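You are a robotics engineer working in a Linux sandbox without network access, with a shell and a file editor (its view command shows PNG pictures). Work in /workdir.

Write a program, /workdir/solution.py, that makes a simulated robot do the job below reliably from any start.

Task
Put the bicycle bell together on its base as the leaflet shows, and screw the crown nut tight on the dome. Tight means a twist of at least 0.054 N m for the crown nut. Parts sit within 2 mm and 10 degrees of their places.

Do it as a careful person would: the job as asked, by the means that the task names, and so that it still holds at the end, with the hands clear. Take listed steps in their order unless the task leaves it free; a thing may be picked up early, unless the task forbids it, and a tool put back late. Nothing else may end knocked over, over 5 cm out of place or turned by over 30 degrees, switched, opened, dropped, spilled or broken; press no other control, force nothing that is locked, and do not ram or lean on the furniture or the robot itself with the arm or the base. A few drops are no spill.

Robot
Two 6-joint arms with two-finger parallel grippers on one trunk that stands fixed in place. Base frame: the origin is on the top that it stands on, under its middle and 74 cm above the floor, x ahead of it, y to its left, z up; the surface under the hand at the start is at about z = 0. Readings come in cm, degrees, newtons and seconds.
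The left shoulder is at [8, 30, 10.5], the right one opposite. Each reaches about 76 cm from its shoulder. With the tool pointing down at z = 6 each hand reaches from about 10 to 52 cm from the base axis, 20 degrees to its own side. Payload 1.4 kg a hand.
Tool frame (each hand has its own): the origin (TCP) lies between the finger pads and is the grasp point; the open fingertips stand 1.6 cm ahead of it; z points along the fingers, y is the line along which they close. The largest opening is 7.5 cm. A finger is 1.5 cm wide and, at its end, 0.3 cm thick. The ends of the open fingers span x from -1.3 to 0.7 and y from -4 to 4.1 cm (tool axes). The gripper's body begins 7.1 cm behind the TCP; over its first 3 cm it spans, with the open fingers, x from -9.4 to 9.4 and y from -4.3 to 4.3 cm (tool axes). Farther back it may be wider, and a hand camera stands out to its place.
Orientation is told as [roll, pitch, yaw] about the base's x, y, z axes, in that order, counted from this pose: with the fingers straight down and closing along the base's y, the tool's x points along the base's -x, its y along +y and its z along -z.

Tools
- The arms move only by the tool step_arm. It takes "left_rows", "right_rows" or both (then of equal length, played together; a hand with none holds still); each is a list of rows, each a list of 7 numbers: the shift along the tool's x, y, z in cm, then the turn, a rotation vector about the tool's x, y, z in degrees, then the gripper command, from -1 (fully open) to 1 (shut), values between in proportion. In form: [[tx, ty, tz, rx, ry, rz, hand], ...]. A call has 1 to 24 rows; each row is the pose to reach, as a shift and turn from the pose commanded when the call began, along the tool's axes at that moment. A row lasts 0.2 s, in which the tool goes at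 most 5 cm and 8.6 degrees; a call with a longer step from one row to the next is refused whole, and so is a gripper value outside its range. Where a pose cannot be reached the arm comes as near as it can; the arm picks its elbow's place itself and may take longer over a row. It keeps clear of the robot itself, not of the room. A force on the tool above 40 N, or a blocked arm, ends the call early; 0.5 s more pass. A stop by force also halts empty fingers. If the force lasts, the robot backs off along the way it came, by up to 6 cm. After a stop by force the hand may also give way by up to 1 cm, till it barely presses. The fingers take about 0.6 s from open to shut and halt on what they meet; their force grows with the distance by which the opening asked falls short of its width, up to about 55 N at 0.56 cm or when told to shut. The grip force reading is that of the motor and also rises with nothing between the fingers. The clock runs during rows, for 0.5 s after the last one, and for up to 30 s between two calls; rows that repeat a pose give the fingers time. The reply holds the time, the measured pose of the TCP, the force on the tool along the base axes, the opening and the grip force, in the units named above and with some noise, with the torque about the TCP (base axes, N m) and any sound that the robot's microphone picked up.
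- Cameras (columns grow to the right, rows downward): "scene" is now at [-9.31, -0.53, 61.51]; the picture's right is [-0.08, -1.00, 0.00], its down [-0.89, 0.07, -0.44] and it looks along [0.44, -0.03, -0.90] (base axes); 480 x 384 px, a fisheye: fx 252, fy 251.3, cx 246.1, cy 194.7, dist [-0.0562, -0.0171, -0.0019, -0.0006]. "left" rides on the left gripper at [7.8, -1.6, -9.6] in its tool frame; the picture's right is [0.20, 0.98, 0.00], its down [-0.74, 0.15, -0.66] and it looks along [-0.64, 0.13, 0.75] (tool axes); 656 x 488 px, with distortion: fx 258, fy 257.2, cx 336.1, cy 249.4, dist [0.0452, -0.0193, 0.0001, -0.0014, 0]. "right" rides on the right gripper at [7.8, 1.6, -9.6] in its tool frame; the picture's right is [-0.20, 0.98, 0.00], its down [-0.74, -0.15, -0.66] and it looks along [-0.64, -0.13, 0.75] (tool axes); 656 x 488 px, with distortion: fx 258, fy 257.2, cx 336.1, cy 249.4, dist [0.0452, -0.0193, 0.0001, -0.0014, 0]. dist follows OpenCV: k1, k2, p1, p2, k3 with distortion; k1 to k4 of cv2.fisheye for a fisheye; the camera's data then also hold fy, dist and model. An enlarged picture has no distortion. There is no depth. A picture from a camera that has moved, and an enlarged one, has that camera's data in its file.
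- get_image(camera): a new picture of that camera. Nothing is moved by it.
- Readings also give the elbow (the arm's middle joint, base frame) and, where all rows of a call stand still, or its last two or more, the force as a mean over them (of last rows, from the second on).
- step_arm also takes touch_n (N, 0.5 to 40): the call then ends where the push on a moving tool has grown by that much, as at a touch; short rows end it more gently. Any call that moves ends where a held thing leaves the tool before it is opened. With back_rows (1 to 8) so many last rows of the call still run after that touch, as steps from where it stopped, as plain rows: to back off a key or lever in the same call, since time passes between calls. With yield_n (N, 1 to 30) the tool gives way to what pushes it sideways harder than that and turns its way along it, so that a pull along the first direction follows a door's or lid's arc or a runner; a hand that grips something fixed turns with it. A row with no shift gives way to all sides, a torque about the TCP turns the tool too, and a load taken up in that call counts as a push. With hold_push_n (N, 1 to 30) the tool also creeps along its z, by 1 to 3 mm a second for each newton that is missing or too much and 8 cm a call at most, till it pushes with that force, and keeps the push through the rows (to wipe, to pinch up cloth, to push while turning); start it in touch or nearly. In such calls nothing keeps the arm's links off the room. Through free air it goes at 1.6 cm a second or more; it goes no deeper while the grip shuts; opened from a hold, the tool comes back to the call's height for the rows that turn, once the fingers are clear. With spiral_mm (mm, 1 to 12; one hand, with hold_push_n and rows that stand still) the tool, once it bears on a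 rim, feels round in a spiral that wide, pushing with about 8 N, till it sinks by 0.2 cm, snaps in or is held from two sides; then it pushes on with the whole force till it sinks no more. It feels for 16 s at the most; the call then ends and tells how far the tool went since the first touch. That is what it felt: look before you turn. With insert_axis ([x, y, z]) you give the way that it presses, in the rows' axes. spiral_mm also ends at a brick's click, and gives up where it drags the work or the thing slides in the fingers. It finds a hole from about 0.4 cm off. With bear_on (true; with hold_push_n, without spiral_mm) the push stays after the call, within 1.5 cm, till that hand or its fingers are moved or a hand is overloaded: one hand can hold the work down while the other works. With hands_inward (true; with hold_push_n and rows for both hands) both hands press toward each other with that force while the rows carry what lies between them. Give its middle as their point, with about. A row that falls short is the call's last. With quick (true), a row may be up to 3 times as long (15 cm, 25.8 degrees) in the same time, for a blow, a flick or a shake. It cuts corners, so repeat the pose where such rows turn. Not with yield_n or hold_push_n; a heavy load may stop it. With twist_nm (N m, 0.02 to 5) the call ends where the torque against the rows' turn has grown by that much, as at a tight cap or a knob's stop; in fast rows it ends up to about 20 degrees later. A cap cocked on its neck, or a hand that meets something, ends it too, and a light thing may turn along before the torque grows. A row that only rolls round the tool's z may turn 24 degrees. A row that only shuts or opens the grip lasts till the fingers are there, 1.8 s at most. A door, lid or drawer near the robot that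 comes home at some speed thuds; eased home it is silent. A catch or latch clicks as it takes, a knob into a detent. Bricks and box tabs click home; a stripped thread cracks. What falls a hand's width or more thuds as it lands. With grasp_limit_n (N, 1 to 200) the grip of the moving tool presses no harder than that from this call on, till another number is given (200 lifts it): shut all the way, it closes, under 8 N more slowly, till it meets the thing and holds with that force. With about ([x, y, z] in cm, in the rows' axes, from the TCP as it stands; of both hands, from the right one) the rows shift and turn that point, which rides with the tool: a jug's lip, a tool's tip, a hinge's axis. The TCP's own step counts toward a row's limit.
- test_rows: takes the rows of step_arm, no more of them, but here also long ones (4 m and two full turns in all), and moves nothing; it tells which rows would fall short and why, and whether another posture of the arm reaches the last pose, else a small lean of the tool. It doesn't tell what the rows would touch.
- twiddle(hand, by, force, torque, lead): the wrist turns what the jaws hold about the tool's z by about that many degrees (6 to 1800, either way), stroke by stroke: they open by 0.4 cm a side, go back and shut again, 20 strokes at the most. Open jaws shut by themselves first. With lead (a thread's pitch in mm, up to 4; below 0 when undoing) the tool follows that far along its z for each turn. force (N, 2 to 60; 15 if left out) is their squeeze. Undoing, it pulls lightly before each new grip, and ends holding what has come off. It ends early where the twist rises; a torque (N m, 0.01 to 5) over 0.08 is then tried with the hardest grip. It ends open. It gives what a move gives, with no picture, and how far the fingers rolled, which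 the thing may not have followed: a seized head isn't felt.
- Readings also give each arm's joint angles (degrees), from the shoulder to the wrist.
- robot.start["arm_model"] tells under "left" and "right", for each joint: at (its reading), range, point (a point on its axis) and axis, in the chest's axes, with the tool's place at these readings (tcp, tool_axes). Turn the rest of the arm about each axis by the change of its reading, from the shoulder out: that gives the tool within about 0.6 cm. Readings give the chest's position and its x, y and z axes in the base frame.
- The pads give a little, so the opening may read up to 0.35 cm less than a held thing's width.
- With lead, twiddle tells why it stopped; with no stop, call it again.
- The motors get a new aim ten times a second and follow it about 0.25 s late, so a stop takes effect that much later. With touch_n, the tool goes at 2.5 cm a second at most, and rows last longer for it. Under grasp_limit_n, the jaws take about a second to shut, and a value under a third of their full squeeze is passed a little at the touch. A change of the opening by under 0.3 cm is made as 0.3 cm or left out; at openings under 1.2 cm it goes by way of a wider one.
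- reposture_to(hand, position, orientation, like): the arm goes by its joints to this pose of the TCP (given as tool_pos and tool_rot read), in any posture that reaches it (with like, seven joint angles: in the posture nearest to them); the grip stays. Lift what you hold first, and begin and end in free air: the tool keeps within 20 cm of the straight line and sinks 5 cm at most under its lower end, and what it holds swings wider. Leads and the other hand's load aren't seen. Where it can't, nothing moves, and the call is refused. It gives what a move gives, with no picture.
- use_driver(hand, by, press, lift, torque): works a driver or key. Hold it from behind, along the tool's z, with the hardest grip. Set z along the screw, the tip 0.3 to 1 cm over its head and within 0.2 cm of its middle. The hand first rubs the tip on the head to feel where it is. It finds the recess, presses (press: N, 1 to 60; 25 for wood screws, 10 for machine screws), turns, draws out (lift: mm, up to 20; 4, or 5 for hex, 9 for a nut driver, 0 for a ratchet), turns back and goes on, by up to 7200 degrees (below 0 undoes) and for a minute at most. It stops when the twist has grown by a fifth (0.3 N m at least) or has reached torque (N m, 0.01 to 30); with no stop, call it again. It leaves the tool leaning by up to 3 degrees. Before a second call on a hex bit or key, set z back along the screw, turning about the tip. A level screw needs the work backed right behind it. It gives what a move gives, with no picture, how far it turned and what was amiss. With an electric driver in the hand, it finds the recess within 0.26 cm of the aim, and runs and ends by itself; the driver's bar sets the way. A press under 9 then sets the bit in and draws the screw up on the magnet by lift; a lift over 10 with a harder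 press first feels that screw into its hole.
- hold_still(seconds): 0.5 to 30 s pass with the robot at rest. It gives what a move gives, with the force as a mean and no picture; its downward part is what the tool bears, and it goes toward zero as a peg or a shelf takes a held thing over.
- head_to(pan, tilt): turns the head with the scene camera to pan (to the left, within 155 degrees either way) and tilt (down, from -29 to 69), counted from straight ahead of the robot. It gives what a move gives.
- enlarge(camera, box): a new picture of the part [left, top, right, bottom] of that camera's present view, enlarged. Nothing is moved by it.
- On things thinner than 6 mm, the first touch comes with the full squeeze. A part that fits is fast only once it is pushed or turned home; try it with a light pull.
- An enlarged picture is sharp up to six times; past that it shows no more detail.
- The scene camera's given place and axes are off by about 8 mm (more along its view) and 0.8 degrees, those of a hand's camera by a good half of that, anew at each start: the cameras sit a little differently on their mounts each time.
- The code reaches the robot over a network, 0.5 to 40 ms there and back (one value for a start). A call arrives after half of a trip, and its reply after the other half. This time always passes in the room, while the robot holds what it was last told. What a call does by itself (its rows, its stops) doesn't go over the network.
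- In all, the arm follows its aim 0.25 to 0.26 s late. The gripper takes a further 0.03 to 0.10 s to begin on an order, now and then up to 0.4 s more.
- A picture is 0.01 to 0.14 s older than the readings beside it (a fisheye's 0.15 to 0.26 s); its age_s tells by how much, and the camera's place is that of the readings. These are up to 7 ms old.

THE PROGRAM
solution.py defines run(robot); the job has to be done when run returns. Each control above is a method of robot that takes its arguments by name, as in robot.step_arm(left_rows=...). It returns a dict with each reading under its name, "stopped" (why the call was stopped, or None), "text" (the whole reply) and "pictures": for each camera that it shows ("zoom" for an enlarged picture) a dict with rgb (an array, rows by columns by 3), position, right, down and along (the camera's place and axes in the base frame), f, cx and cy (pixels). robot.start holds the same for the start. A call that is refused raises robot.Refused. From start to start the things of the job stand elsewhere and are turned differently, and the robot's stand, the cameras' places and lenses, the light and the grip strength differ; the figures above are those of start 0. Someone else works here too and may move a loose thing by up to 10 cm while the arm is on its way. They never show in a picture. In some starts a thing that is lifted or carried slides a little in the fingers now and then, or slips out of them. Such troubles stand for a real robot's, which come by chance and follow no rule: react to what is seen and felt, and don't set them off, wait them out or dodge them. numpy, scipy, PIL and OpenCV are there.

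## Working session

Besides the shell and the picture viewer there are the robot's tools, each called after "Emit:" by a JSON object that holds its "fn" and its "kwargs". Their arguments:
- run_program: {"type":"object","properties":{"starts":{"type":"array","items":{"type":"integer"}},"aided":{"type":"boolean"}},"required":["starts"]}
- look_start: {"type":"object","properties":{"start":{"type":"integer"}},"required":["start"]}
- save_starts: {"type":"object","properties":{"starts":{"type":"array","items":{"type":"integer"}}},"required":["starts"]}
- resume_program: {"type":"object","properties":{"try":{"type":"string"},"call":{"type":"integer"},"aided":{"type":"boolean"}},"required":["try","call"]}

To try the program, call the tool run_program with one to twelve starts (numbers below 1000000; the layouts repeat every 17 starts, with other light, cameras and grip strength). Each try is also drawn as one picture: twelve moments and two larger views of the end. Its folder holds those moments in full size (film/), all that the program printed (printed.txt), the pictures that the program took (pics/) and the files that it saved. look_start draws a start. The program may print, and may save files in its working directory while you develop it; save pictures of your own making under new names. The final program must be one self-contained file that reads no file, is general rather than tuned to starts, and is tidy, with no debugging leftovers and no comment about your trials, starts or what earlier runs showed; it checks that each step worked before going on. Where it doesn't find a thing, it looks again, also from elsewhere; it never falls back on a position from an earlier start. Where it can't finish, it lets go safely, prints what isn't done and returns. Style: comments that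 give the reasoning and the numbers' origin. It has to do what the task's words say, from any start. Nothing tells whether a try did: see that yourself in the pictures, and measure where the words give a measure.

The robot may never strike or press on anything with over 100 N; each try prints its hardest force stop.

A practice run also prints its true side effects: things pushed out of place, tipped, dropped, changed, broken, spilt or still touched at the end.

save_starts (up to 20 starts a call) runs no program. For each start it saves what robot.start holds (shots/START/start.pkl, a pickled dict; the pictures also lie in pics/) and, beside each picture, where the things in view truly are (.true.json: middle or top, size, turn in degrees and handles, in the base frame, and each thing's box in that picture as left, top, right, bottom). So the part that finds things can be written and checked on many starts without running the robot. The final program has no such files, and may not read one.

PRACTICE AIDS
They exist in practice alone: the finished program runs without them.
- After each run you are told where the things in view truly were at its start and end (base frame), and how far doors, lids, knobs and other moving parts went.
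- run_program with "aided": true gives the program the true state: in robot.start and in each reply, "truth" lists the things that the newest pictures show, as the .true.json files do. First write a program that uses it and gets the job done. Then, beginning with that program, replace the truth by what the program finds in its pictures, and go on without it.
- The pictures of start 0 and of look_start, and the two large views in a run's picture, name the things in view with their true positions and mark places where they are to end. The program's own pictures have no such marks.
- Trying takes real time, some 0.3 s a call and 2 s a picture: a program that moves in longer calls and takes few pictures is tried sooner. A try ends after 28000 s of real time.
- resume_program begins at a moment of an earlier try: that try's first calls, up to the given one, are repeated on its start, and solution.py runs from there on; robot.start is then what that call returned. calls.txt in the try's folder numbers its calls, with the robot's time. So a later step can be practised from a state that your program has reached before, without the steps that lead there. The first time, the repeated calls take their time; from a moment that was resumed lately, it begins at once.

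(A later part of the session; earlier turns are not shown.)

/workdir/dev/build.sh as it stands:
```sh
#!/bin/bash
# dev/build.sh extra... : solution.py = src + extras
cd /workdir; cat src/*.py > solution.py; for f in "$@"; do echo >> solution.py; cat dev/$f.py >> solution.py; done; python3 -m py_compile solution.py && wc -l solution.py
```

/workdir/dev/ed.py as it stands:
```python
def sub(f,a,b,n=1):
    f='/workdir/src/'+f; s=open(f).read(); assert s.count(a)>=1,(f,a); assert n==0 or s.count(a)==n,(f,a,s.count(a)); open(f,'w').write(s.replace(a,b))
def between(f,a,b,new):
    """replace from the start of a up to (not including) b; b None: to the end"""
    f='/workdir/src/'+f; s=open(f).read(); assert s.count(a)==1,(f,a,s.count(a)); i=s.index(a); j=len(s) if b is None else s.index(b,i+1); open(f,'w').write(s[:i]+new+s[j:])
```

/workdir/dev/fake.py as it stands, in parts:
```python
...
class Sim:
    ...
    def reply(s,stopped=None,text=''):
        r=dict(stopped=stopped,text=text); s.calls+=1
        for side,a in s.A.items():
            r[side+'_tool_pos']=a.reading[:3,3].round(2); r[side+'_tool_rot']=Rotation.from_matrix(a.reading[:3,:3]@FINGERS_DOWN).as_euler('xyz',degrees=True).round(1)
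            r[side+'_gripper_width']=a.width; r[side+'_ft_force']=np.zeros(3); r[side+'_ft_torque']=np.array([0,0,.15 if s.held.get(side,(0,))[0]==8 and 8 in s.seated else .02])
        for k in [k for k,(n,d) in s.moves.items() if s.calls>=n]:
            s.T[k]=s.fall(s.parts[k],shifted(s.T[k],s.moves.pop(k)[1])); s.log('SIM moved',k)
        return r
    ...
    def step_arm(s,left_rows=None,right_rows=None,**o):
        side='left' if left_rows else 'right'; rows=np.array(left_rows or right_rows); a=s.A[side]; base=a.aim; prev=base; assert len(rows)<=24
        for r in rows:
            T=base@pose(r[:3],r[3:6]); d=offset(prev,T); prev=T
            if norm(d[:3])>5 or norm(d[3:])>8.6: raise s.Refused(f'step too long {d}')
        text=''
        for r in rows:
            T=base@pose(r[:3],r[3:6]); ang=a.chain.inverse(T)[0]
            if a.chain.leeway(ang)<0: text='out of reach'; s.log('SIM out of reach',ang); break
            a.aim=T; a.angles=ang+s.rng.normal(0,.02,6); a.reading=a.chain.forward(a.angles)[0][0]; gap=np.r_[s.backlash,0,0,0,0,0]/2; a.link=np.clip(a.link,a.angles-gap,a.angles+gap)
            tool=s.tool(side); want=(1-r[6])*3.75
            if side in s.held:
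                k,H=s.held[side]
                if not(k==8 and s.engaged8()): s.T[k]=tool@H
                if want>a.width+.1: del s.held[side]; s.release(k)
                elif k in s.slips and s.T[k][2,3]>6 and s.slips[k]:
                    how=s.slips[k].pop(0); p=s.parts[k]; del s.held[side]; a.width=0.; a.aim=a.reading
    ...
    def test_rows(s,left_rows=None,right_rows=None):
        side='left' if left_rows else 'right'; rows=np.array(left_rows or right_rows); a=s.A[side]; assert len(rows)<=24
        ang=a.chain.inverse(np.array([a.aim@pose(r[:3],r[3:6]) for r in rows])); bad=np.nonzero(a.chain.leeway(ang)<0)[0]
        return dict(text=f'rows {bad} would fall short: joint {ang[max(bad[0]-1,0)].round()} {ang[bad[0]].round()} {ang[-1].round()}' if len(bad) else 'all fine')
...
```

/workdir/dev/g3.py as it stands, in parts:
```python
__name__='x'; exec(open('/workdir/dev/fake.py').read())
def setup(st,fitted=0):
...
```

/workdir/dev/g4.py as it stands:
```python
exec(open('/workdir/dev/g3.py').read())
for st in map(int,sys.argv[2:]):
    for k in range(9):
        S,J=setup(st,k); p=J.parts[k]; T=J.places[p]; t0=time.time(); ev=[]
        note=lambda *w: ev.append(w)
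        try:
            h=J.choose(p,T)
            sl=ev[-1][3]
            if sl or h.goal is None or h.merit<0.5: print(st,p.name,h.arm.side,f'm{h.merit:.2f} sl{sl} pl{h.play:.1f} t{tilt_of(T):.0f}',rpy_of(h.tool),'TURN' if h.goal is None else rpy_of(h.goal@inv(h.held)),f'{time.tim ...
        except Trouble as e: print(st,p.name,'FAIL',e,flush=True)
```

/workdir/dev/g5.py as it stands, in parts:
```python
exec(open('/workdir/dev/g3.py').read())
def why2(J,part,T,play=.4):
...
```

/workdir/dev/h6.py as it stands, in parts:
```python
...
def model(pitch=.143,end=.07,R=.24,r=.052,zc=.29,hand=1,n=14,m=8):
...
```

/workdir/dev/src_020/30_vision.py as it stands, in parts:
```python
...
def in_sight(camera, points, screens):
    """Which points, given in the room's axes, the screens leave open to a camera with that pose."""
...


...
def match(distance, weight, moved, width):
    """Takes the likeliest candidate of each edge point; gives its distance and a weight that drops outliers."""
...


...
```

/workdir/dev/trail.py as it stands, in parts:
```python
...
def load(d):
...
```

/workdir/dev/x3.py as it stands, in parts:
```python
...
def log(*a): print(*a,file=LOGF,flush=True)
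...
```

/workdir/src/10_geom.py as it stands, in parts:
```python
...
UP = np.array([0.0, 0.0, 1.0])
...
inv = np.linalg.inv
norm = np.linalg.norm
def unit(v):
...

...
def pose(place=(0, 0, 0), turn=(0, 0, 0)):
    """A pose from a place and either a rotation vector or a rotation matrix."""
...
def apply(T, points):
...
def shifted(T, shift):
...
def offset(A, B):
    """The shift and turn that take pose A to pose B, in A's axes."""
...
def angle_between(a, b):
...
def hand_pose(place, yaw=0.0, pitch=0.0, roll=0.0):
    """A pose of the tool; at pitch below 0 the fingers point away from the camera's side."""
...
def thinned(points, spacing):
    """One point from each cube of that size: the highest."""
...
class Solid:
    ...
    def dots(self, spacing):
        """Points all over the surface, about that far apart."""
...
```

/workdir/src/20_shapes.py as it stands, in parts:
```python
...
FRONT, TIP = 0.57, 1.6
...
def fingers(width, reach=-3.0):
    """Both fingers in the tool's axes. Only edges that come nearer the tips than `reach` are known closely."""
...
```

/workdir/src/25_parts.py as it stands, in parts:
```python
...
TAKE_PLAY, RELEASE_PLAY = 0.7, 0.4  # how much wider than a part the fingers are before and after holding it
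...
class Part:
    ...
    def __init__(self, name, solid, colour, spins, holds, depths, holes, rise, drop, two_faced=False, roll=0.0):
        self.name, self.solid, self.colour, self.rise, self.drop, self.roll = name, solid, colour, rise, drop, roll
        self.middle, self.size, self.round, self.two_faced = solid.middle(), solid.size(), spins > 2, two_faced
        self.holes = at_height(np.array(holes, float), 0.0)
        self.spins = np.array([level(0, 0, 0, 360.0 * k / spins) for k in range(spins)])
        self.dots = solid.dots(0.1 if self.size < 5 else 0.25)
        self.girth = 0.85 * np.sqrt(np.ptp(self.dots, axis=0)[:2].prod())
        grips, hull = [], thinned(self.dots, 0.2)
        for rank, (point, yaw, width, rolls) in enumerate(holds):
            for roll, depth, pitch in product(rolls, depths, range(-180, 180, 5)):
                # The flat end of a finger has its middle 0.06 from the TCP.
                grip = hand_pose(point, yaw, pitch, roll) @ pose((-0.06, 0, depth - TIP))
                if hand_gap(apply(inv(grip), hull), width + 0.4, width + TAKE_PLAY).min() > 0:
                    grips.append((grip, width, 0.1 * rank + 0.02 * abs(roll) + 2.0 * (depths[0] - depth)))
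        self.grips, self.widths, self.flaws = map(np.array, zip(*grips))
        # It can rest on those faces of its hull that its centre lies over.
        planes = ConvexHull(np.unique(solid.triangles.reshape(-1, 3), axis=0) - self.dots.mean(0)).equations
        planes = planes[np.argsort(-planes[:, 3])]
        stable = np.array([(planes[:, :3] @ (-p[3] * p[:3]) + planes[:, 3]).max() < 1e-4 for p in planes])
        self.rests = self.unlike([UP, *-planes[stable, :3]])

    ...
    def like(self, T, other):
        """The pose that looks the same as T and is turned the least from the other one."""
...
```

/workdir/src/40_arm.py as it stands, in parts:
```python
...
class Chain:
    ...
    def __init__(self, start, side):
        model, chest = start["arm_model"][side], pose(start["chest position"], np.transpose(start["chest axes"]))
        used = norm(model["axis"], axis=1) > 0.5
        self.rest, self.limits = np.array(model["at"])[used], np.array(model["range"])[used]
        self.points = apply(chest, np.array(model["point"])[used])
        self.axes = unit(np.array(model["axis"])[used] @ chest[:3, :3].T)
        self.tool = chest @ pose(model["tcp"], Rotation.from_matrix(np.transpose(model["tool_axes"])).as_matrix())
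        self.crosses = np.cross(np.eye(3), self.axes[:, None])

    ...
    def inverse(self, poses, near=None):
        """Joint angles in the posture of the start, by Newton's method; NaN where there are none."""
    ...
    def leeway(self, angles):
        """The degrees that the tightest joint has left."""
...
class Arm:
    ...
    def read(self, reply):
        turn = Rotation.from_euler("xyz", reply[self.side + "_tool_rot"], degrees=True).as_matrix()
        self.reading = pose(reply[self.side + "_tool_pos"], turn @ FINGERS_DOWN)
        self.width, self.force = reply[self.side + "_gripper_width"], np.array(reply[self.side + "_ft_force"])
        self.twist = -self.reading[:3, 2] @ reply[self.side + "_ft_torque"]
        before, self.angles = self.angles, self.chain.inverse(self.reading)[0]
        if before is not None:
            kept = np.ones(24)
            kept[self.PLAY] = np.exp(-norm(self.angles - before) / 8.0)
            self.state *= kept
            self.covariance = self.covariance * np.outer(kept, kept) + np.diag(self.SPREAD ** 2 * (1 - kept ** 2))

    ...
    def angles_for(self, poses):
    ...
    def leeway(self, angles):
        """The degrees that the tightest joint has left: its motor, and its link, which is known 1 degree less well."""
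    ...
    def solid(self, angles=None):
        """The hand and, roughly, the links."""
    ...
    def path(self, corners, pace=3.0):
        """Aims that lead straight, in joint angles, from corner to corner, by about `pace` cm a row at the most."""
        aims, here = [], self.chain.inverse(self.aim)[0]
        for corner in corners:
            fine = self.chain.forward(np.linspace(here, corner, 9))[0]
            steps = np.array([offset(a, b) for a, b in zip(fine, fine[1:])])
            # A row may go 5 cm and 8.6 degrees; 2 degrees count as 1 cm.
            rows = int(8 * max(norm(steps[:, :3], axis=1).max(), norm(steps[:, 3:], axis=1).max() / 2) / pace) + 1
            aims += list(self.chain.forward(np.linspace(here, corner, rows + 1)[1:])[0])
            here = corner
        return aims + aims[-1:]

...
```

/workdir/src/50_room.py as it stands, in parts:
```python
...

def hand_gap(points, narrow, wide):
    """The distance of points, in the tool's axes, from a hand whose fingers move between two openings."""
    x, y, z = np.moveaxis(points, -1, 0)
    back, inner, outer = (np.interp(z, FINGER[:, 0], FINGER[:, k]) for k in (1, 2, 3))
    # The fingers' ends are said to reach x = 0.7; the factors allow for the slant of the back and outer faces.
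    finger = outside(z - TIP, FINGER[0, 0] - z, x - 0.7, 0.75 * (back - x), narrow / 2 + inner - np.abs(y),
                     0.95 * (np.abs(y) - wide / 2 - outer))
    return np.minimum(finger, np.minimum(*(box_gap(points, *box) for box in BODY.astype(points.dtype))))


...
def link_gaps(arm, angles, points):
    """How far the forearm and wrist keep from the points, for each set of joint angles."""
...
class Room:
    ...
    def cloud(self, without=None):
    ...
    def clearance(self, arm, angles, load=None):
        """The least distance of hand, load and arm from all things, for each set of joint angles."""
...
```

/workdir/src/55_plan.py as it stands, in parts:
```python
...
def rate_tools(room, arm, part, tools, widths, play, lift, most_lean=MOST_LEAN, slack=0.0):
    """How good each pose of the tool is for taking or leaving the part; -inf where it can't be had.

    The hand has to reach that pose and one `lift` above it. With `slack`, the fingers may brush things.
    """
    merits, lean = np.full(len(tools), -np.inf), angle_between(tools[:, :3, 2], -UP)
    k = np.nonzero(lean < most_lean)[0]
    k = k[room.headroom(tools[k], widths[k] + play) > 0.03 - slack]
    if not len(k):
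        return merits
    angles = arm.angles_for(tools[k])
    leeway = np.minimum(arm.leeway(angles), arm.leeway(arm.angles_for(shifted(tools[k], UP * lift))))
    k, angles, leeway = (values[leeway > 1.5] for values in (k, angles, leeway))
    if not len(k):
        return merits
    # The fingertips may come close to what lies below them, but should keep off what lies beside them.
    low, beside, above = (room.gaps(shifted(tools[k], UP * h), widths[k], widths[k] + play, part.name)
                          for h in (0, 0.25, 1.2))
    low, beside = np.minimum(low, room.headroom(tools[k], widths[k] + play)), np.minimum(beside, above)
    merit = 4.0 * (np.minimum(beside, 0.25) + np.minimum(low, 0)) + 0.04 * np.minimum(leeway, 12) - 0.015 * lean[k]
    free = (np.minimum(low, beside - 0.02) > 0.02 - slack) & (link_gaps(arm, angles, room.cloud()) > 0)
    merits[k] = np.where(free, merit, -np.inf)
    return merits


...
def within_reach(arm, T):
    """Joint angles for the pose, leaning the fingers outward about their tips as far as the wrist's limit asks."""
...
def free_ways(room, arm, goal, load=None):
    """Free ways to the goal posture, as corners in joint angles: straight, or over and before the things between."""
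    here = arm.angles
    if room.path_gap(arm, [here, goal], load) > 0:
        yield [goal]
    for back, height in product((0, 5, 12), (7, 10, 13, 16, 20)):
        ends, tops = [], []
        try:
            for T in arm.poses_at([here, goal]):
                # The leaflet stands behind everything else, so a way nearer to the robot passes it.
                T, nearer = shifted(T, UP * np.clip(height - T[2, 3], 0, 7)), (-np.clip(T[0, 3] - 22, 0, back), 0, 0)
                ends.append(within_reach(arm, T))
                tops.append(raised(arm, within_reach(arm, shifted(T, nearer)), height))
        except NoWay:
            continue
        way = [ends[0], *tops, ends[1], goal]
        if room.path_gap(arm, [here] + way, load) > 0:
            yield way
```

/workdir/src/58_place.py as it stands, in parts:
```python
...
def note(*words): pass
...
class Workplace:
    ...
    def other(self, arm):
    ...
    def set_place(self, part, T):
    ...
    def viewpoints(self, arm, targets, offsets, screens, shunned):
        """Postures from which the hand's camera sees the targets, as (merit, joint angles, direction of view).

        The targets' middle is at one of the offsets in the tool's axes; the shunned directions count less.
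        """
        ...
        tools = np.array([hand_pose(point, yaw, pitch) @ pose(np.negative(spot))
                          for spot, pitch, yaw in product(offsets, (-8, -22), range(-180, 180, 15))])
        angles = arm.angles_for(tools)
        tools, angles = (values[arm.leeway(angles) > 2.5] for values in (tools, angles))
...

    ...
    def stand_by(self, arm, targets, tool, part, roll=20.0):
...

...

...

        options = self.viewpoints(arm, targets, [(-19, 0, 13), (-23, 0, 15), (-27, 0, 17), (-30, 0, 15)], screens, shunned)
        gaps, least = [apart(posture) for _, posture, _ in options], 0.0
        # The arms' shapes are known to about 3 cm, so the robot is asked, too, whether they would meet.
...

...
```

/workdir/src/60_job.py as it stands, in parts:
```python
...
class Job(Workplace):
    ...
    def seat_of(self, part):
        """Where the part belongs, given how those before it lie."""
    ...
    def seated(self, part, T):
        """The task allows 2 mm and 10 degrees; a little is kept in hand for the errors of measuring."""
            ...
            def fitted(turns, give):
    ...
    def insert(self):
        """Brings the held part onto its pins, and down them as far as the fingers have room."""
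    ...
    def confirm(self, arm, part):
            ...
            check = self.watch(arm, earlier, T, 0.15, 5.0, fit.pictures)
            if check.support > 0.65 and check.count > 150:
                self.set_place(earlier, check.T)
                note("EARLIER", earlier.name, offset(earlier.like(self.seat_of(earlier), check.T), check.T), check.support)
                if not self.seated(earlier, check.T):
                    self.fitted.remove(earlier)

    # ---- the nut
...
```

```bash
cd /workdir && cat > /tmp/e5.py <<'EOF'
exec(open('/workdir/dev/ed.py').read())
A='40_arm.py'
sub(A,'''        used = norm(model["axis"], axis=1) > 0.5
''','''        self.used = used = norm(model["axis"], axis=1) > 0.5
''')
sub(A,'''        before, self.angles = self.angles, self.chain.inverse(self.reading)[0]
''','''        # The pose is told more finely than the joints' angles are.
        coarse = np.array([reply[self.side + "_joint angles"]], float)[:, self.chain.used]
        before, self.angles = self.angles, self.chain.inverse(self.reading, coarse)[0]
''')
sub(A,'aims, here = [], self.chain.inverse(self.aim)[0]','aims, here = [], self.chain.inverse(self.aim, self.angles[None])[0]')
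P='55_plan.py'
sub(P,'''    free = (np.minimum(low''','''    # The hand's own camera should see its fingertips.
    sightlines = np.linspace(TIP * UP, arm.mount[:3, 3], 14)[3:] @ tools[k, :3, :3].swapaxes(1, 2) + tools[k, None, :3, 3]
    merit -= 1.5 * (cKDTree(room.cloud(part.name)).query(sightlines)[0].min(1) < 0.5)
    free = (np.minimum(low''')
s=open('/workdir/dev/fake.py').read()
s=s.replace("r[side+'_gripper_width']=a.width;","r[side+'_joint angles']=np.insert(a.angles,2,0).round(1); r[side+'_gripper_width']=a.width;")
s=s.replace("ang=a.chain.inverse(T)[0]\n","ang=a.chain.inverse(T,a.angles[None])[0]\n")
s=s.replace("ang=a.chain.inverse(np.array([a.aim@pose(r[:3],r[3:6]) for r in rows])); bad","ang=[a.angles]\n        for r in rows: ang.append(a.chain.inverse(a.aim@pose(r[:3],r[3:6]),np.nan_to_num(ang[-1])[None])[0])\n        ang=np.array(ang[1:]); bad")
open('/workdir/dev/fake.py','w').write(s)
EOF
python3 /tmp/e5.py; python3 -c "
import pickle; s=pickle.load(open('/workdir/shots/3/start.pkl','rb')); print([k for k in s]); print(s['arm_model']['left']['axis'], s['arm_model']['left']['at'], s['left_joint angles'])"
(for st in 13; do OMP_NUM_THREADS=1 timeout 570 python3 dev/fake.py $st "{'seed':1}"; done > /tmp/a.txt 2>&1 & for st in 8; do OMP_NUM_THREADS=1 timeout 570 python3 dev/fake.py $st "{'seed':1}"; done > /tmp/b.txt 2>&1; wait); cat /tmp/a.txt /tmp/b.txt | cut -c1-300;  for s in 13 8; do echo == $s; grep  "PLAN\|TROU\|oracle\|lay\|calib" fk/$s/log.txt | cut -c1-170 | tail -22; done
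```

```text
['stopped', 'text', 'time_s', 'left_tool_pos', 'left_tool_rot', 'left_ft_force', 'left_ft_torque', 'left_gripper_width', 'left_grasp_force', 'left_joint angles', 'left_elbow', 'right_tool_pos', 'right_tool_rot', 'right_ft_force', 'right_ft_torque', 'right_gripper_width', 'right_grasp_force', 'right_joint angles', 'right_elbow', 'chest position', 'chest axes', 'head pan, tilt', 'pictures', 'arm_model']
[[0.0, 0.0, -1.0], [0.0049, 1.0, 0.0], [0.0, 0.0, 0.0], [0.0049, 1.0, 0.0], [0.0049, 1.0, 0.0], [1.0, -0.0049, 0.0055], [-0.0055, 0.0034, 1.0]] [0.28, 24.71, 0.0, 75.74, 79.24, 89.81, 0.39] [0.3, 24.7, 0.0, 75.7, 79.2, 89.8, 0.4]
SIM released lever spring from 0.1 tilt 0 -> 11
SIM released crown nut from 2.7 tilt 50 -> 92
SIM released crown nut from 0.5 tilt 24 -> 0
The crown nut is tight: the wrist felt 0.13 N m.
The bell is put together.
13 seated [0, 1, 2, 3, 4, 5, 6, 7, 8] calls 576 time 261 touch [(('left', 'floor', 56), -0.07)]
At the lever spring: no hand finds a place to look from.
SIM released lever spring from 0.2 tilt 0 -> 11
At the lever spring: no hand finds a place to look from.
SIM released lever spring from 0.2 tilt 0 -> 11
At the rotor arm: the fingers missed the rotor arm.
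SIM released thumb lever from 7.2 tilt 0 -> 13
At the rotor arm: the right hand has no free way.
At the rotor arm: the left hand has no free way.
SIM released rotor arm from 0.1 tilt 0 -> 0
At the rotor arm: the left hand has no free way.
At the rotor arm: the left hand has no free way.
At the rotor arm: the right hand has no free way.
SIM released rotor arm from 0.1 tilt 0 -> 0
The crown nut is tight: the wrist felt 0.13 N m.
The bell is put together.
8 seated [1, 2, 3, 4, 5, 6, 7, 8] calls 647 time 293 touch [(('right', 'rotor arm', 38), -0.19), (('right', 'floor', 67), -0.06)]
== 13
PLAN thumb lever left m2.71 sl0.0 pl1.4 [40.41 11.64  1.72] t0 [ -0.  -5. -90.] [  0.  -5. -90.] [-2.65 -0.03  0.32]
PLAN lever spring left m1.26 sl0.0 pl1.4 [32.7  17.29  0.03] t8 [-2. -0.  1.] TURN [0.   0.02 0.12]
lay down lever spring [20.03  5.84  1.88] 8.537736462515939e-07
PLAN lever spring left m2.12 sl0.0 pl1.4 [19.98  6.11  0.03] t10 [-1. -0. -0.] [-11.   0.   9.] [ 0.   -0.03  0.12]
PLAN double gear left m2.91 sl0.0 pl1.4 [32.91 11.64  1.52] t0 [   0.  -10. -138.] [ -0. -10. -69.] [0.03 0.   0.25]
PLAN keeper link right m2.85 sl0.0 pl1.4 [32.92  6.62  1.7 ] t0 [ 0. -5. 90.] [ 0. -5. 49.] [0.   0.01 0.04]
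PLAN rotor arm left m2.78 sl0.0 pl1.4 [21.12 -1.6   0.03] t0 [ -0. -15.   3.] [ -0. -15. -90.] [0.08 0.   0.86]
PLAN first striker ring right m2.96 sl0.0 pl1.4 [ 27.74 -15.38   1.71] t0 [ -0. -10. 131.] [  0. -10.  90.] [ 0.04  0.   -0.04]
PLAN second striker ring right m3.14 sl0.0 pl1.4 [ 27.74 -10.38   1.7 ] t0 [-0. -0. 10.] [  0.   0. -60.] [ 0.    0.   -0.04]
PLAN bell dome right m3.13 sl0.0 pl0.9 [ 33.84 -12.88   0.9 ] t0 [-0.  0.  2.] [  0.   0. -60.] [0.   0.   0.17]
PLAN crown nut left m-5.99 sl0.0 pl1.4 [44.45  8.38  0.71] t92 [  6. -13.  -2.] TURN [0.37 0.   0.65]
lay down crown nut [19.83  0.96  4.15] 50.09097092173262
PLAN crown nut right m-1.54 sl0.0 pl1.4 [19.91  0.47  0.66] t90 [ -6. -30. 105.] TURN [-0.22  0.    0.42]
lay down crown nut [19.17  8.3   2.32] 23.535252624770845
PLAN crown nut right m2.96 sl0.0 pl1.4 [19.89  8.03  0.01] t0 [-0.  0.  7.] [  0.   0. -60.] [0.   0.   0.17]
== 8
TROUBLE lever spring no hand finds a place to look from
lay down lever spring [28.08 10.26  1.86] 8.537736462515939e-07
PLAN lever spring right m2.03 sl0.0 pl1.4 [28.05  9.98  0.03] t11 [ 0. -5. -1.] [-11.  -5.   9.] [ 0.02 -0.03  0.12]
PLAN double gear right m3.26 sl0.0 pl1.4 [22.91  1.64  1.52] t0 [-0. -0. -0.] [ 0.  0. 97.] [0.   0.   0.25]
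PLAN keeper link right m3.05 sl0.0 pl1.4 [22.94 -3.34  1.73] t0 [-0. -0. 90.] [ 0.  0. 49.] [ 0.    0.   -0.04]
PLAN rotor arm right m2.78 sl0.0 pl1.4 [ 17.29 -12.75   0.92] t0 [  0.   0. 153.] [ 0.  0. -0.] [0.   0.   0.85]
PLAN rotor arm right m1.35 sl0.0 pl1.4 [ 17.29 -12.75   0.92] t0 [ -0. -35. -27.] [  0. -35.  -0.] [0.   0.17 0.9 ]
TROUBLE rotor arm the fingers missed the rotor arm
TROUBLE rotor arm the right hand has no free way
PLAN rotor arm left m1.34 sl0.0 pl1.4 [ 17.29 -12.73   0.91] t0 [ -0. -35. -27.] [  0. -35.  -0.] [0.   0.17 0.9 ]
TROUBLE rotor arm the left hand has no free way
lay down rotor arm [ 16.68 -12.44   3.25] 0.052401679376349646
TROUBLE rotor arm the left hand has no free way
TROUBLE rotor arm the left hand has no free way
PLAN rotor arm right m0.34 sl0.0 pl1.4 [ 17.31 -12.75   0.93] t0 [ -0. -35. -27.] [  0. -35.  -0.] [0.   0.17 0.9 ]
TROUBLE rotor arm the right hand has no free way
lay down rotor arm [27.32 10.13  2.39] 1.2074182697257333e-06
PLAN rotor arm right m3.11 sl0.0 pl1.4 [28.01  9.92  0.01] t0 [-0. -5. 80.] [ 0. -5. 90.] [0.03 0.   0.85]
PLAN first striker ring right m3.26 sl0.0 pl1.4 [ 17.65 -20.34   1.71] t0 [ -0.   0. 115.] [ 0.  0. 90.] [ 0.    0.   -0.04]
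PLAN second striker ring right m3.26 sl0.0 pl1.4 [ 17.63 -25.35   1.74] t0 [-0. -0. 10.] [ 0.  0. 90.] [ 0.    0.   -0.04]
PLAN bell dome right m3.03 sl0.0 pl1.2 [ 24.58 -30.19   0.6 ] t13 [11. -7. 34.] [  0.   0. 120.] [0.   0.   0.17]
PLAN crown nut right m3.24 sl0.0 pl1.4 [ 27.64 -24.48   0.9 ] t0 [-0. -0.  2.] [ 0.  0. 90.] [0.   0.   0.17]
```

```bash
cd /workdir && python3 - <<'EOF'
import re,glob,collections
R=collections.defaultdict(list)
for f in glob.glob('runs/020_start*/log.txt'):
    L=open(f).read().split('\n'); on=False
    for l in L:
        if l.startswith('FINAL'): on=True; continue
        m=re.match(r'#\d+ .* watch (.*) sup (\S+) n (\d+)',l)
        if on and m: R[m[1]].append((float(m[2]),int(m[3])))
        elif not l.startswith('EARLIER'): on=False
for k,v in R.items(): print(k,len(v),sorted(x for x in v if x[1]>150)[:5])
EOF
cat > dev/g6.py <<'EOF'
exec(open('/workdir/dev/g3.py').read())
def stations(J,worker,tool,part,offs,pitches,roll=20):
    arm=J.other(worker); targets=apply(shifted(J.seat_of(part),part.rise*UP),part.dots[::9])
    postures = np.array([within_reach(worker, shifted(tool, height * UP)) for height in (0, 4)]).repeat(7, 0)
    postures[:, -1] = np.clip(postures[:, -1] + roll * np.tile(np.linspace(-1, 1, 7), 2), *(0.95 * worker.chain.limits[-1]))
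    taken = thinned(np.concatenate([worker.solid(posture).dots(2.0) for posture in postures]),1.5)
    point=targets.mean(0); G=list(product(offs,pitches,range(-180,180,15)))
    tools=np.array([hand_pose(point,yaw,pitch)@pose(np.negative(spot)) for spot,pitch,yaw in G]); a=arm.angles_for(tools); k=np.nonzero(arm.leeway(a)>2.5)[0]; n1=len(k)
    if not n1: return 0,
    k=k[J.room.clearance(arm,a[k])>1.5]; n2=len(k)
    g=np.array([min(hand_gap(apply(inv(tools[i]),taken),0.,7.5).min(),link_gaps(arm,a[i],taken)[0]) for i in k])
    return n1,n2,int((g>0).sum()),int((g>2).sum()),round(float(g.max()),1),G[k[g.argmax()]]
if sys.argv[1]=='s':
  O=[(-19, 0, 13), (-23, 0, 15), (-27, 0, 17), (-30, 0, 15)]; O2=[(x,y,z) for x,_,z in O for y in (-12,0,12)]
  for st in (8,16,5,7,1):
    S,J=setup(st,1); p=J.parts[1]
    for w in J.arms:
        w.width=1.
        for yaw,pitch in ((-90,0),(0,0),(90,0),(180,0),(180,20)):
            tool=hand_pose(J.bell[:3,3]+2*UP,yaw,pitch)
            if w.leeway(w.angles_for(tool))[0]<1: continue
            print(st,w.side,yaw,pitch,stations(J,w,tool,p,O,(-8,-22)),stations(J,w,tool,p,O2,(-8,-22)))
EOF
OMP_NUM_THREADS=1 python3 dev/g6.py s | grep -v made
```

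```text
thumb lever 39 [(0.74, 446), (0.75, 408), (0.75, 442), (0.76, 439), (0.76, 443)]
lever spring 32 [(0.74, 474), (0.75, 328), (0.75, 379), (0.75, 478), (0.75, 484)]
double gear 26 [(0.64, 340), (0.65, 276), (0.66, 255), (0.66, 301), (0.66, 398)]
keeper link 19 [(0.83, 298), (0.85, 294), (0.88, 297), (0.88, 310), (0.89, 295)]
rotor arm 12 [(0.77, 311), (0.77, 327), (0.77, 359), (0.78, 367), (0.78, 381)]
first striker ring 6 [(0.77, 473), (0.79, 436), (0.8, 495), (0.81, 436), (0.82, 422)]
8 left 180 0 (0,) (5, 4, 4, 4, 8.3, ((-19, 12, 13), -22, 90))
8 left 180 20 (0,) (5, 4, 4, 4, 8.1, ((-19, 12, 13), -22, 60))
8 right 0 0 (31, 23, 23, 21, 17.2, ((-30, 0, 15), -22, -90)) (87, 62, 62, 60, 18.3, ((-30, 12, 15), -22, -105))
8 right 90 0 (31, 23, 23, 21, 14.5, ((-30, 0, 15), -22, -45)) (87, 62, 62, 60, 15.0, ((-30, -12, 15), -22, -30))
8 right 180 20 (31, 23, 23, 21, 18.7, ((-30, 0, 15), -22, -105)) (87, 62, 62, 60, 19.8, ((-30, 12, 15), -22, -120))
16 left -90 0 (24, 17, 17, 16, 14.1, ((-30, 0, 15), -22, 30)) (64, 45, 45, 42, 15.1, ((-30, -12, 15), -22, 45))
16 left 0 0 (24, 17, 16, 16, 14.0, ((-30, 0, 15), -22, 90)) (64, 45, 44, 44, 15.6, ((-30, 12, 15), -22, 75))
16 left 180 0 (24, 17, 17, 16, 15.4, ((-30, 0, 15), -22, 105)) (64, 45, 45, 44, 16.3, ((-30, 12, 15), -22, 90))
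16 left 180 20 (24, 17, 16, 15, 15.9, ((-30, 0, 15), -22, 105)) (64, 45, 44, 43, 16.6, ((-30, 12, 15), -22, 90))
16 right 0 0 (7, 6, 6, 6, 7.8, ((-19, 0, 13), -22, -90)) (26, 19, 19, 19, 18.2, ((-30, -12, 15), -22, -75))
16 right 90 0 (7, 6, 6, 6, 6.9, ((-19, 0, 13), -22, -15)) (26, 19, 19, 19, 16.8, ((-30, 12, 15), -22, -30))
16 right 180 0 (7, 6, 6, 6, 8.7, ((-19, 0, 13), -22, -105)) (26, 19, 19, 19, 17.8, ((-30, -12, 15), -22, -90))
16 right 180 20 (7, 6, 6, 4, 7.8, ((-19, 0, 13), -22, -90)) (26, 19, 19, 17, 17.2, ((-30, -12, 15), -22, -90))
5 left 180 20 (10, 9, 9, 5, 7.6, ((-23, 0, 15), -22, 75)) (36, 29, 29, 23, 14.9, ((-30, 12, 15), -22, 60))
5 right 0 0 (28, 24, 24, 22, 17.2, ((-30, 0, 15), -22, -90)) (78, 67, 67, 64, 18.8, ((-30, 12, 15), -22, -105))
5 right 90 0 (28, 24, 24, 23, 14.6, ((-30, 0, 15), -22, -45)) (78, 67, 67, 66, 15.6, ((-30, -12, 15), -22, -15))
7 left -90 0 (31, 26, 25, 22, 13.3, ((-30, 0, 15), -22, 45)) (90, 73, 72, 67, 15.3, ((-30, 12, 15), -22, 15))
7 left 0 0 (31, 26, 24, 23, 14.0, ((-27, 0, 17), -22, 90)) (90, 73, 71, 66, 16.8, ((-30, -12, 15), -22, 105))
7 right 180 20 (12, 10, 10, 8, 14.8, ((-30, 0, 15), -22, -75)) (37, 30, 30, 28, 17.0, ((-30, -12, 15), -22, -75))
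1 left 0 0 (10, 9, 9, 9, 9.5, ((-23, 0, 15), -22, 90)) (37, 27, 27, 27, 15.9, ((-30, 12, 15), -22, 75))
1 left 180 0 (10, 9, 9, 9, 9.4, ((-23, 0, 15), -22, 90)) (37, 27, 27, 27, 15.8, ((-30, 12, 15), -22, 90))
1 left 180 20 (10, 9, 9, 6, 9.5, ((-23, 0, 15), -22, 90)) (37, 27, 27, 24, 15.4, ((-30, 12, 15), -22, 75))
1 right 0 0 (29, 26, 26, 23, 16.7, ((-30, 0, 15), -22, -90)) (75, 64, 64, 60, 18.3, ((-30, 12, 15), -22, -105))
1 right 90 0 (29, 26, 26, 25, 15.5, ((-30, 0, 15), -22, -30)) (75, 64, 64, 62, 16.9, ((-30, -12, 15), -22, -15))
```

```bash
cd /workdir && cat > /tmp/g7.py <<'EOF'
exec(open('/workdir/dev/g6.py').read())
S,J=setup(8,1); p=J.parts[1]; w=J.arms[0]; w.width=1.; R=J.arms[1]
ball=np.r_[np.eye(3),-np.eye(3),[[0,0,0]]]*3.
tool=hand_pose(J.bell[:3,3]+2*UP,-171,0)
for o in product((-8,-12,-16,-20,-25),(-16,-8,0,8,16),(9,13,17,22)):
    vis=in_sight(R.mount,np.array(o)+ball,fingers(7.5)).mean()
    if vis<1: continue
    r=[stations(J,w,tool,p,[o],(pi,)) for pi in (-8,-22,-36)]
    if any(len(x)>1 and x[2] for x in r): print(o,round(norm(np.array(o)-R.mount[:3,3])),[x[2:] for x in r])
EOF
sed -i 's/    g=np.array(\[min(hand_gap/    if not n2: return 0,\n&/' dev/g6.py; OMP_NUM_THREADS=1 python3 /tmp/g7.py x | grep -v made
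```

```text
(-8, -16, 9) 30 [(0, 0, -0.1, ((-8, -16, 9), -8, 75)), (2, 0, 0.6, ((-8, -16, 9), -22, 45)), (3, 0, 1.9, ((-8, -16, 9), -36, 60))]
(-8, -16, 13) 33 [(), (3, 0, 0.9, ((-8, -16, 13), -22, 60)), (3, 2, 3.2, ((-8, -16, 13), -36, 60))]
(-8, -16, 17) 36 [(), (), (1, 1, 5.5, ((-8, -16, 17), -36, 45))]
(-8, 0, 9) 24 [(0, 0, -3.6, ((-8, 0, 9), -8, 90)), (0, 0, -1.8, ((-8, 0, 9), -22, 105)), (1, 0, 0.2, ((-8, 0, 9), -36, 90))]
(-8, 0, 13) 28 [(), (0, 0, -3.1, ((-8, 0, 13), -22, 15)), (2, 1, 2.2, ((-8, 0, 13), -36, 90))]
(-8, 0, 17) 31 [(), (), (1, 0, 1.3, ((-8, 0, 17), -36, 45))]
(-8, 16, 9) 28 [(3, 2, 2.8, ((-8, 16, 9), -8, 15)), (5, 4, 3.6, ((-8, 16, 9), -22, 30)), (5, 5, 5.3, ((-8, 16, 9), -36, 45))]
(-8, 16, 13) 31 [(), (4, 2, 3.5, ((-8, 16, 13), -22, 60)), (5, 5, 6.5, ((-8, 16, 13), -36, 75))]
(-8, 16, 17) 34 [(), (), (2, 2, 6.8, ((-8, 16, 17), -36, 60))]
(-12, 0, 9) 27 [(0, 0, -1.9, ((-12, 0, 9), -8, 105)), (1, 0, 0.3, ((-12, 0, 9), -22, 90)), (4, 1, 2.9, ((-12, 0, 9), -36, 90))]
(-12, 0, 13) 30 [(), (0, 0, -0.5, ((-12, 0, 13), -22, 60)), (1, 0, 1.7, ((-12, 0, 13), -36, 45))]
(-12, 16, 9) 31 [(4, 3, 3.8, ((-12, 16, 9), -8, 30)), (5, 5, 5.3, ((-12, 16, 9), -22, 45)), (4, 4, 7.5, ((-12, 16, 9), -36, 45))]
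(-12, 16, 13) 33 [(), (4, 4, 5.5, ((-12, 16, 13), -22, 60)), (4, 4, 8.8, ((-12, 16, 13), -36, 75))]
(-12, 16, 17) 36 [(), (), (2, 2, 9.8, ((-12, 16, 17), -36, 75))]
(-16, -8, 13) 34 [(), (1, 0, 1.9, ((-16, -8, 13), -22, 30)), (1, 1, 4.7, ((-16, -8, 13), -36, 30))]
(-16, 0, 9) 30 [(1, 0, 0.6, ((-16, 0, 9), -8, 105)), (8, 3, 3.3, ((-16, 0, 9), -22, 90)), (6, 6, 5.9, ((-16, 0, 9), -36, 90))]
(-16, 16, 17) 38 [(), (), (2, 2, 10.9, ((-16, 16, 17), -36, 75))]
(-20, -8, 9) 35 [(1, 0, 1.2, ((-20, -8, 9), -8, 30)), (2, 2, 3.3, ((-20, -8, 9), -22, 45)), (2, 2, 5.5, ((-20, -8, 9), -36, 45))]
(-20, -8, 13) 37 [(), (1, 1, 4.6, ((-20, -8, 13), -22, 30)), (1, 1, 7.6, ((-20, -8, 13), -36, 30))]
(-20, 0, 9) 33 [(3, 2, 3.4, ((-20, 0, 9), -8, 105)), (3, 3, 6.3, ((-20, 0, 9), -22, 90)), ()]
(-25, -8, 9) 39 [(1, 1, 4.8, ((-25, -8, 9), -8, 30)), (2, 2, 7.1, ((-25, -8, 9), -22, 45)), ()]
(-25, -8, 13) 41 [(), (1, 1, 8.3, ((-25, -8, 13), -22, 30)), ()]
(-25, 0, 9) 38 [(1, 1, 4.7, ((-25, 0, 9), -8, 0)), (), ()]
```

```bash
cd /workdir && cat > /tmp/e6.py <<'EOF'
exec(open('/workdir/dev/ed.py').read())
P='58_place.py'
sub(P,'product(offsets, (-8, -22), range(-180, 180, 15))])\n','''product(offsets, (-8, -22, -36), range(-180, 180, 15))])
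        tools = tools[angle_between(point - (tools @ arm.mount)[:, :3, 3], -UP) < 78]
''')
sub(P,'''        options = self.viewpoints(arm, targets, [(-19, 0, 13), (-23, 0, 15), (-27, 0, 17), (-30, 0, 15)], screens, shunned)
''','''        # At these places in the tool's axes the targets show between the open fingers, from 30 to 45 cm.
        offsets = [(-16, 0, 9), (-20, 0, 9), (-19, 0, 13), (-23, 0, 15), (-27, 0, 17), (-30, 0, 15)]
        options = self.viewpoints(arm, targets, offsets, screens, shunned)
''')
R='50_room.py'
sub(R,'''def hand_gap(points, narrow, wide):
    """The distance of points, in the tool's axes, from a hand whose fingers move between two openings."""
''','''def hand_gap(points, narrow, wide, slot=3.0):
    """The distance of points, in the tool's axes, from a hand whose fingers move between two openings.

    Only what comes no deeper than `slot` between the fingers counts as clear of them.
    """
''')
sub(R,'''0.75 * (back - x), narrow / 2 + inner - np.abs(y),
                     0.95 * (np.abs(y) - wide / 2 - outer))''','''0.75 * (back - x), 0.95 * (np.abs(y) - wide / 2 - outer),
                     np.minimum(narrow / 2 + inner - np.abs(y), z - TIP + slot))''')
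sub('25_parts.py','width + 0.4, width + TAKE_PLAY).min()','width + 0.4, width + TAKE_PLAY, 7.0).min()')
L='55_plan.py'
sub(L,'''    for back, height in product((0, 5, 12), (7, 10, 13, 16, 20)):
''','''    for aside, back, height in product((0, 3), (0, 5, 12), (7, 10, 13, 16, 20)):
''')
sub(L,'''                # The leaflet stands behind everything else, so a way nearer to the robot passes it.
                T, nearer = shifted(T, UP * np.clip(height - T[2, 3], 0, 7)), (-np.clip(T[0, 3] - 22, 0, back), 0, 0)
''','''                # A hand under the cup or the lever has to move aside as it rises.
                T = shifted(T, UP * np.clip(height - T[2, 3], 0, 7) + aside * unit((T - room.bell)[:3, 3] * (1, 1, 0)))
                # The leaflet stands behind everything else, so a way nearer to the robot passes it.
                nearer = (-np.clip(T[0, 3] - 22, 0, back), 0, 0)
''')
J='60_job.py'
sub(J,'''            if check.support > 0.65 and check.count > 150:
                self.set_place(earlier, check.T)
                note("EARLIER", earlier.name, offset(earlier.like(self.seat_of(earlier), check.T), check.T), check.support)
                if not self.seated(earlier, check.T):
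                    self.fitted.remove(earlier)
''','''            # Too little may show to tell. Where enough does, a part in its place has 0.65 and more of its edges borne out.
            if check.count > 150 and check.support > 0.65:
                self.set_place(earlier, check.T)
                note("EARLIER", earlier.name, offset(earlier.like(self.seat_of(earlier), check.T), check.T), check.support)
            if check.count > 150 and check.support < 0.35 or not self.seated(earlier, self.places[earlier]):
                note("UNSEATED", earlier.name)
                self.fitted.remove(earlier)
''')
EOF
python3 /tmp/e6.py; (OMP_NUM_THREADS=1 timeout 570 python3 dev/fake.py 8 "{'seed':1}" > /tmp/a.txt 2>&1 & OMP_NUM_THREADS=1 python3 dev/g4.py x 0 1 2 3 4 5 6 7 8 9 10 11 12 13 14 15 16 > /tmp/b.txt 2>&1; wait); cat /tmp/a.txt /tmp/b.txt | grep -v made| cut -c1-300;  for s in 8; do echo == $s; grep  "PLAN\|TROU\|oracle\|lay\|calib\|stand" fk/$s/log.txt | cut -c1-170 | tail -32; done
```

```text
The crown nut is tight: the wrist felt 0.13 N m.
The bell is put together.
8 seated [0, 1, 2, 3, 4, 5, 6, 7, 8] calls 483 time 220 touch [(('right', 'floor', 47), -0.05)]
9 lever spring left m1.62 sl0.08 pl0.4 t7 [ 4.  0. 74.] [  11.    0. -171.] 0.2s
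10 lever spring right m0.66 sl0.08 pl0.4 t21 [  3. -15. -29.] TURN 0.7s
12 lever spring right m1.20 sl0.0 pl1.2 t7 [-1. -5. 28.] TURN 0.2s
13 lever spring left m1.25 sl0.0 pl1.4 t9 [-3.  0.  1.] TURN 0.2s
13 crown nut left m-5.97 sl0.0 pl1.4 t92 [  1. -13.  -0.] TURN 0.1s
== 8
PLAN thumb lever right m3.06 sl0.0 pl1.4 [30.32  1.59  1.72] t0 [ 0.  0. 90.] [ 0.  0. 90.] [-2.65  0.    0.32]
stand by left 4.172566946629276 35.23148881858399
PLAN lever spring left m2.00 sl0.0 pl0.7 [23.17 -1.61  0.91] t9 [-2.  0. 41.] [-11.   0.   9.] [ 0.3  -0.03  0.12]
stand by right 3.4362766186612896 30.017415416413982
PLAN double gear right m3.26 sl0.0 pl1.4 [22.91  1.65  1.51] t0 [ 0. -0. -0.] [ 0.  0. 97.] [0.   0.   0.25]
stand by left 3.9477639981574444 35.23953928605751
PLAN keeper link right m3.05 sl0.0 pl1.4 [22.94 -3.35  1.73] t0 [-0.  0. 90.] [ 0.  0. 49.] [ 0.    0.   -0.04]
stand by left 7.508435249758978 39.5951766082327
PLAN rotor arm right m2.78 sl0.0 pl1.4 [ 17.29 -12.74   0.91] t0 [  0.   0. 153.] [ 0.  0. -0.] [0.   0.   0.85]
stand by left 8.941782896695226 39.602986983830746
PLAN first striker ring right m3.26 sl0.0 pl1.2 [ 17.66 -20.35   1.74] t0 [ 0. -0. 11.] [ 0.  0. 90.] [ 0.    0.   -0.04]
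stand by left 4.225589491344658 35.234821737912156
PLAN second striker ring right m3.26 sl0.0 pl1.4 [ 17.63 -25.31   1.67] t0 [ -0.   0. 104.] [ 0.  0. 90.] [ 0.    0.   -0.04]
stand by left 4.220216390277724 35.224965988153215
PLAN bell dome right m3.03 sl0.0 pl1.2 [ 24.58 -30.19   0.61] t13 [11. -7. 34.] [  0.   0. 120.] [0.   0.   0.17]
stand by left 4.292008223590306 35.23344013644273
PLAN crown nut right m3.24 sl0.0 pl1.4 [ 27.63 -24.49   0.9 ] t0 [-0. -0.  0.] [ 0.  0. 90.] [0.   0.   0.17]
stand by left 4.299041362983936 43.96270230518529
```

```bash
cd /workdir && dev/build.sh x3 && cp -r src dev/src_026
```

```text
2383 solution.py
```

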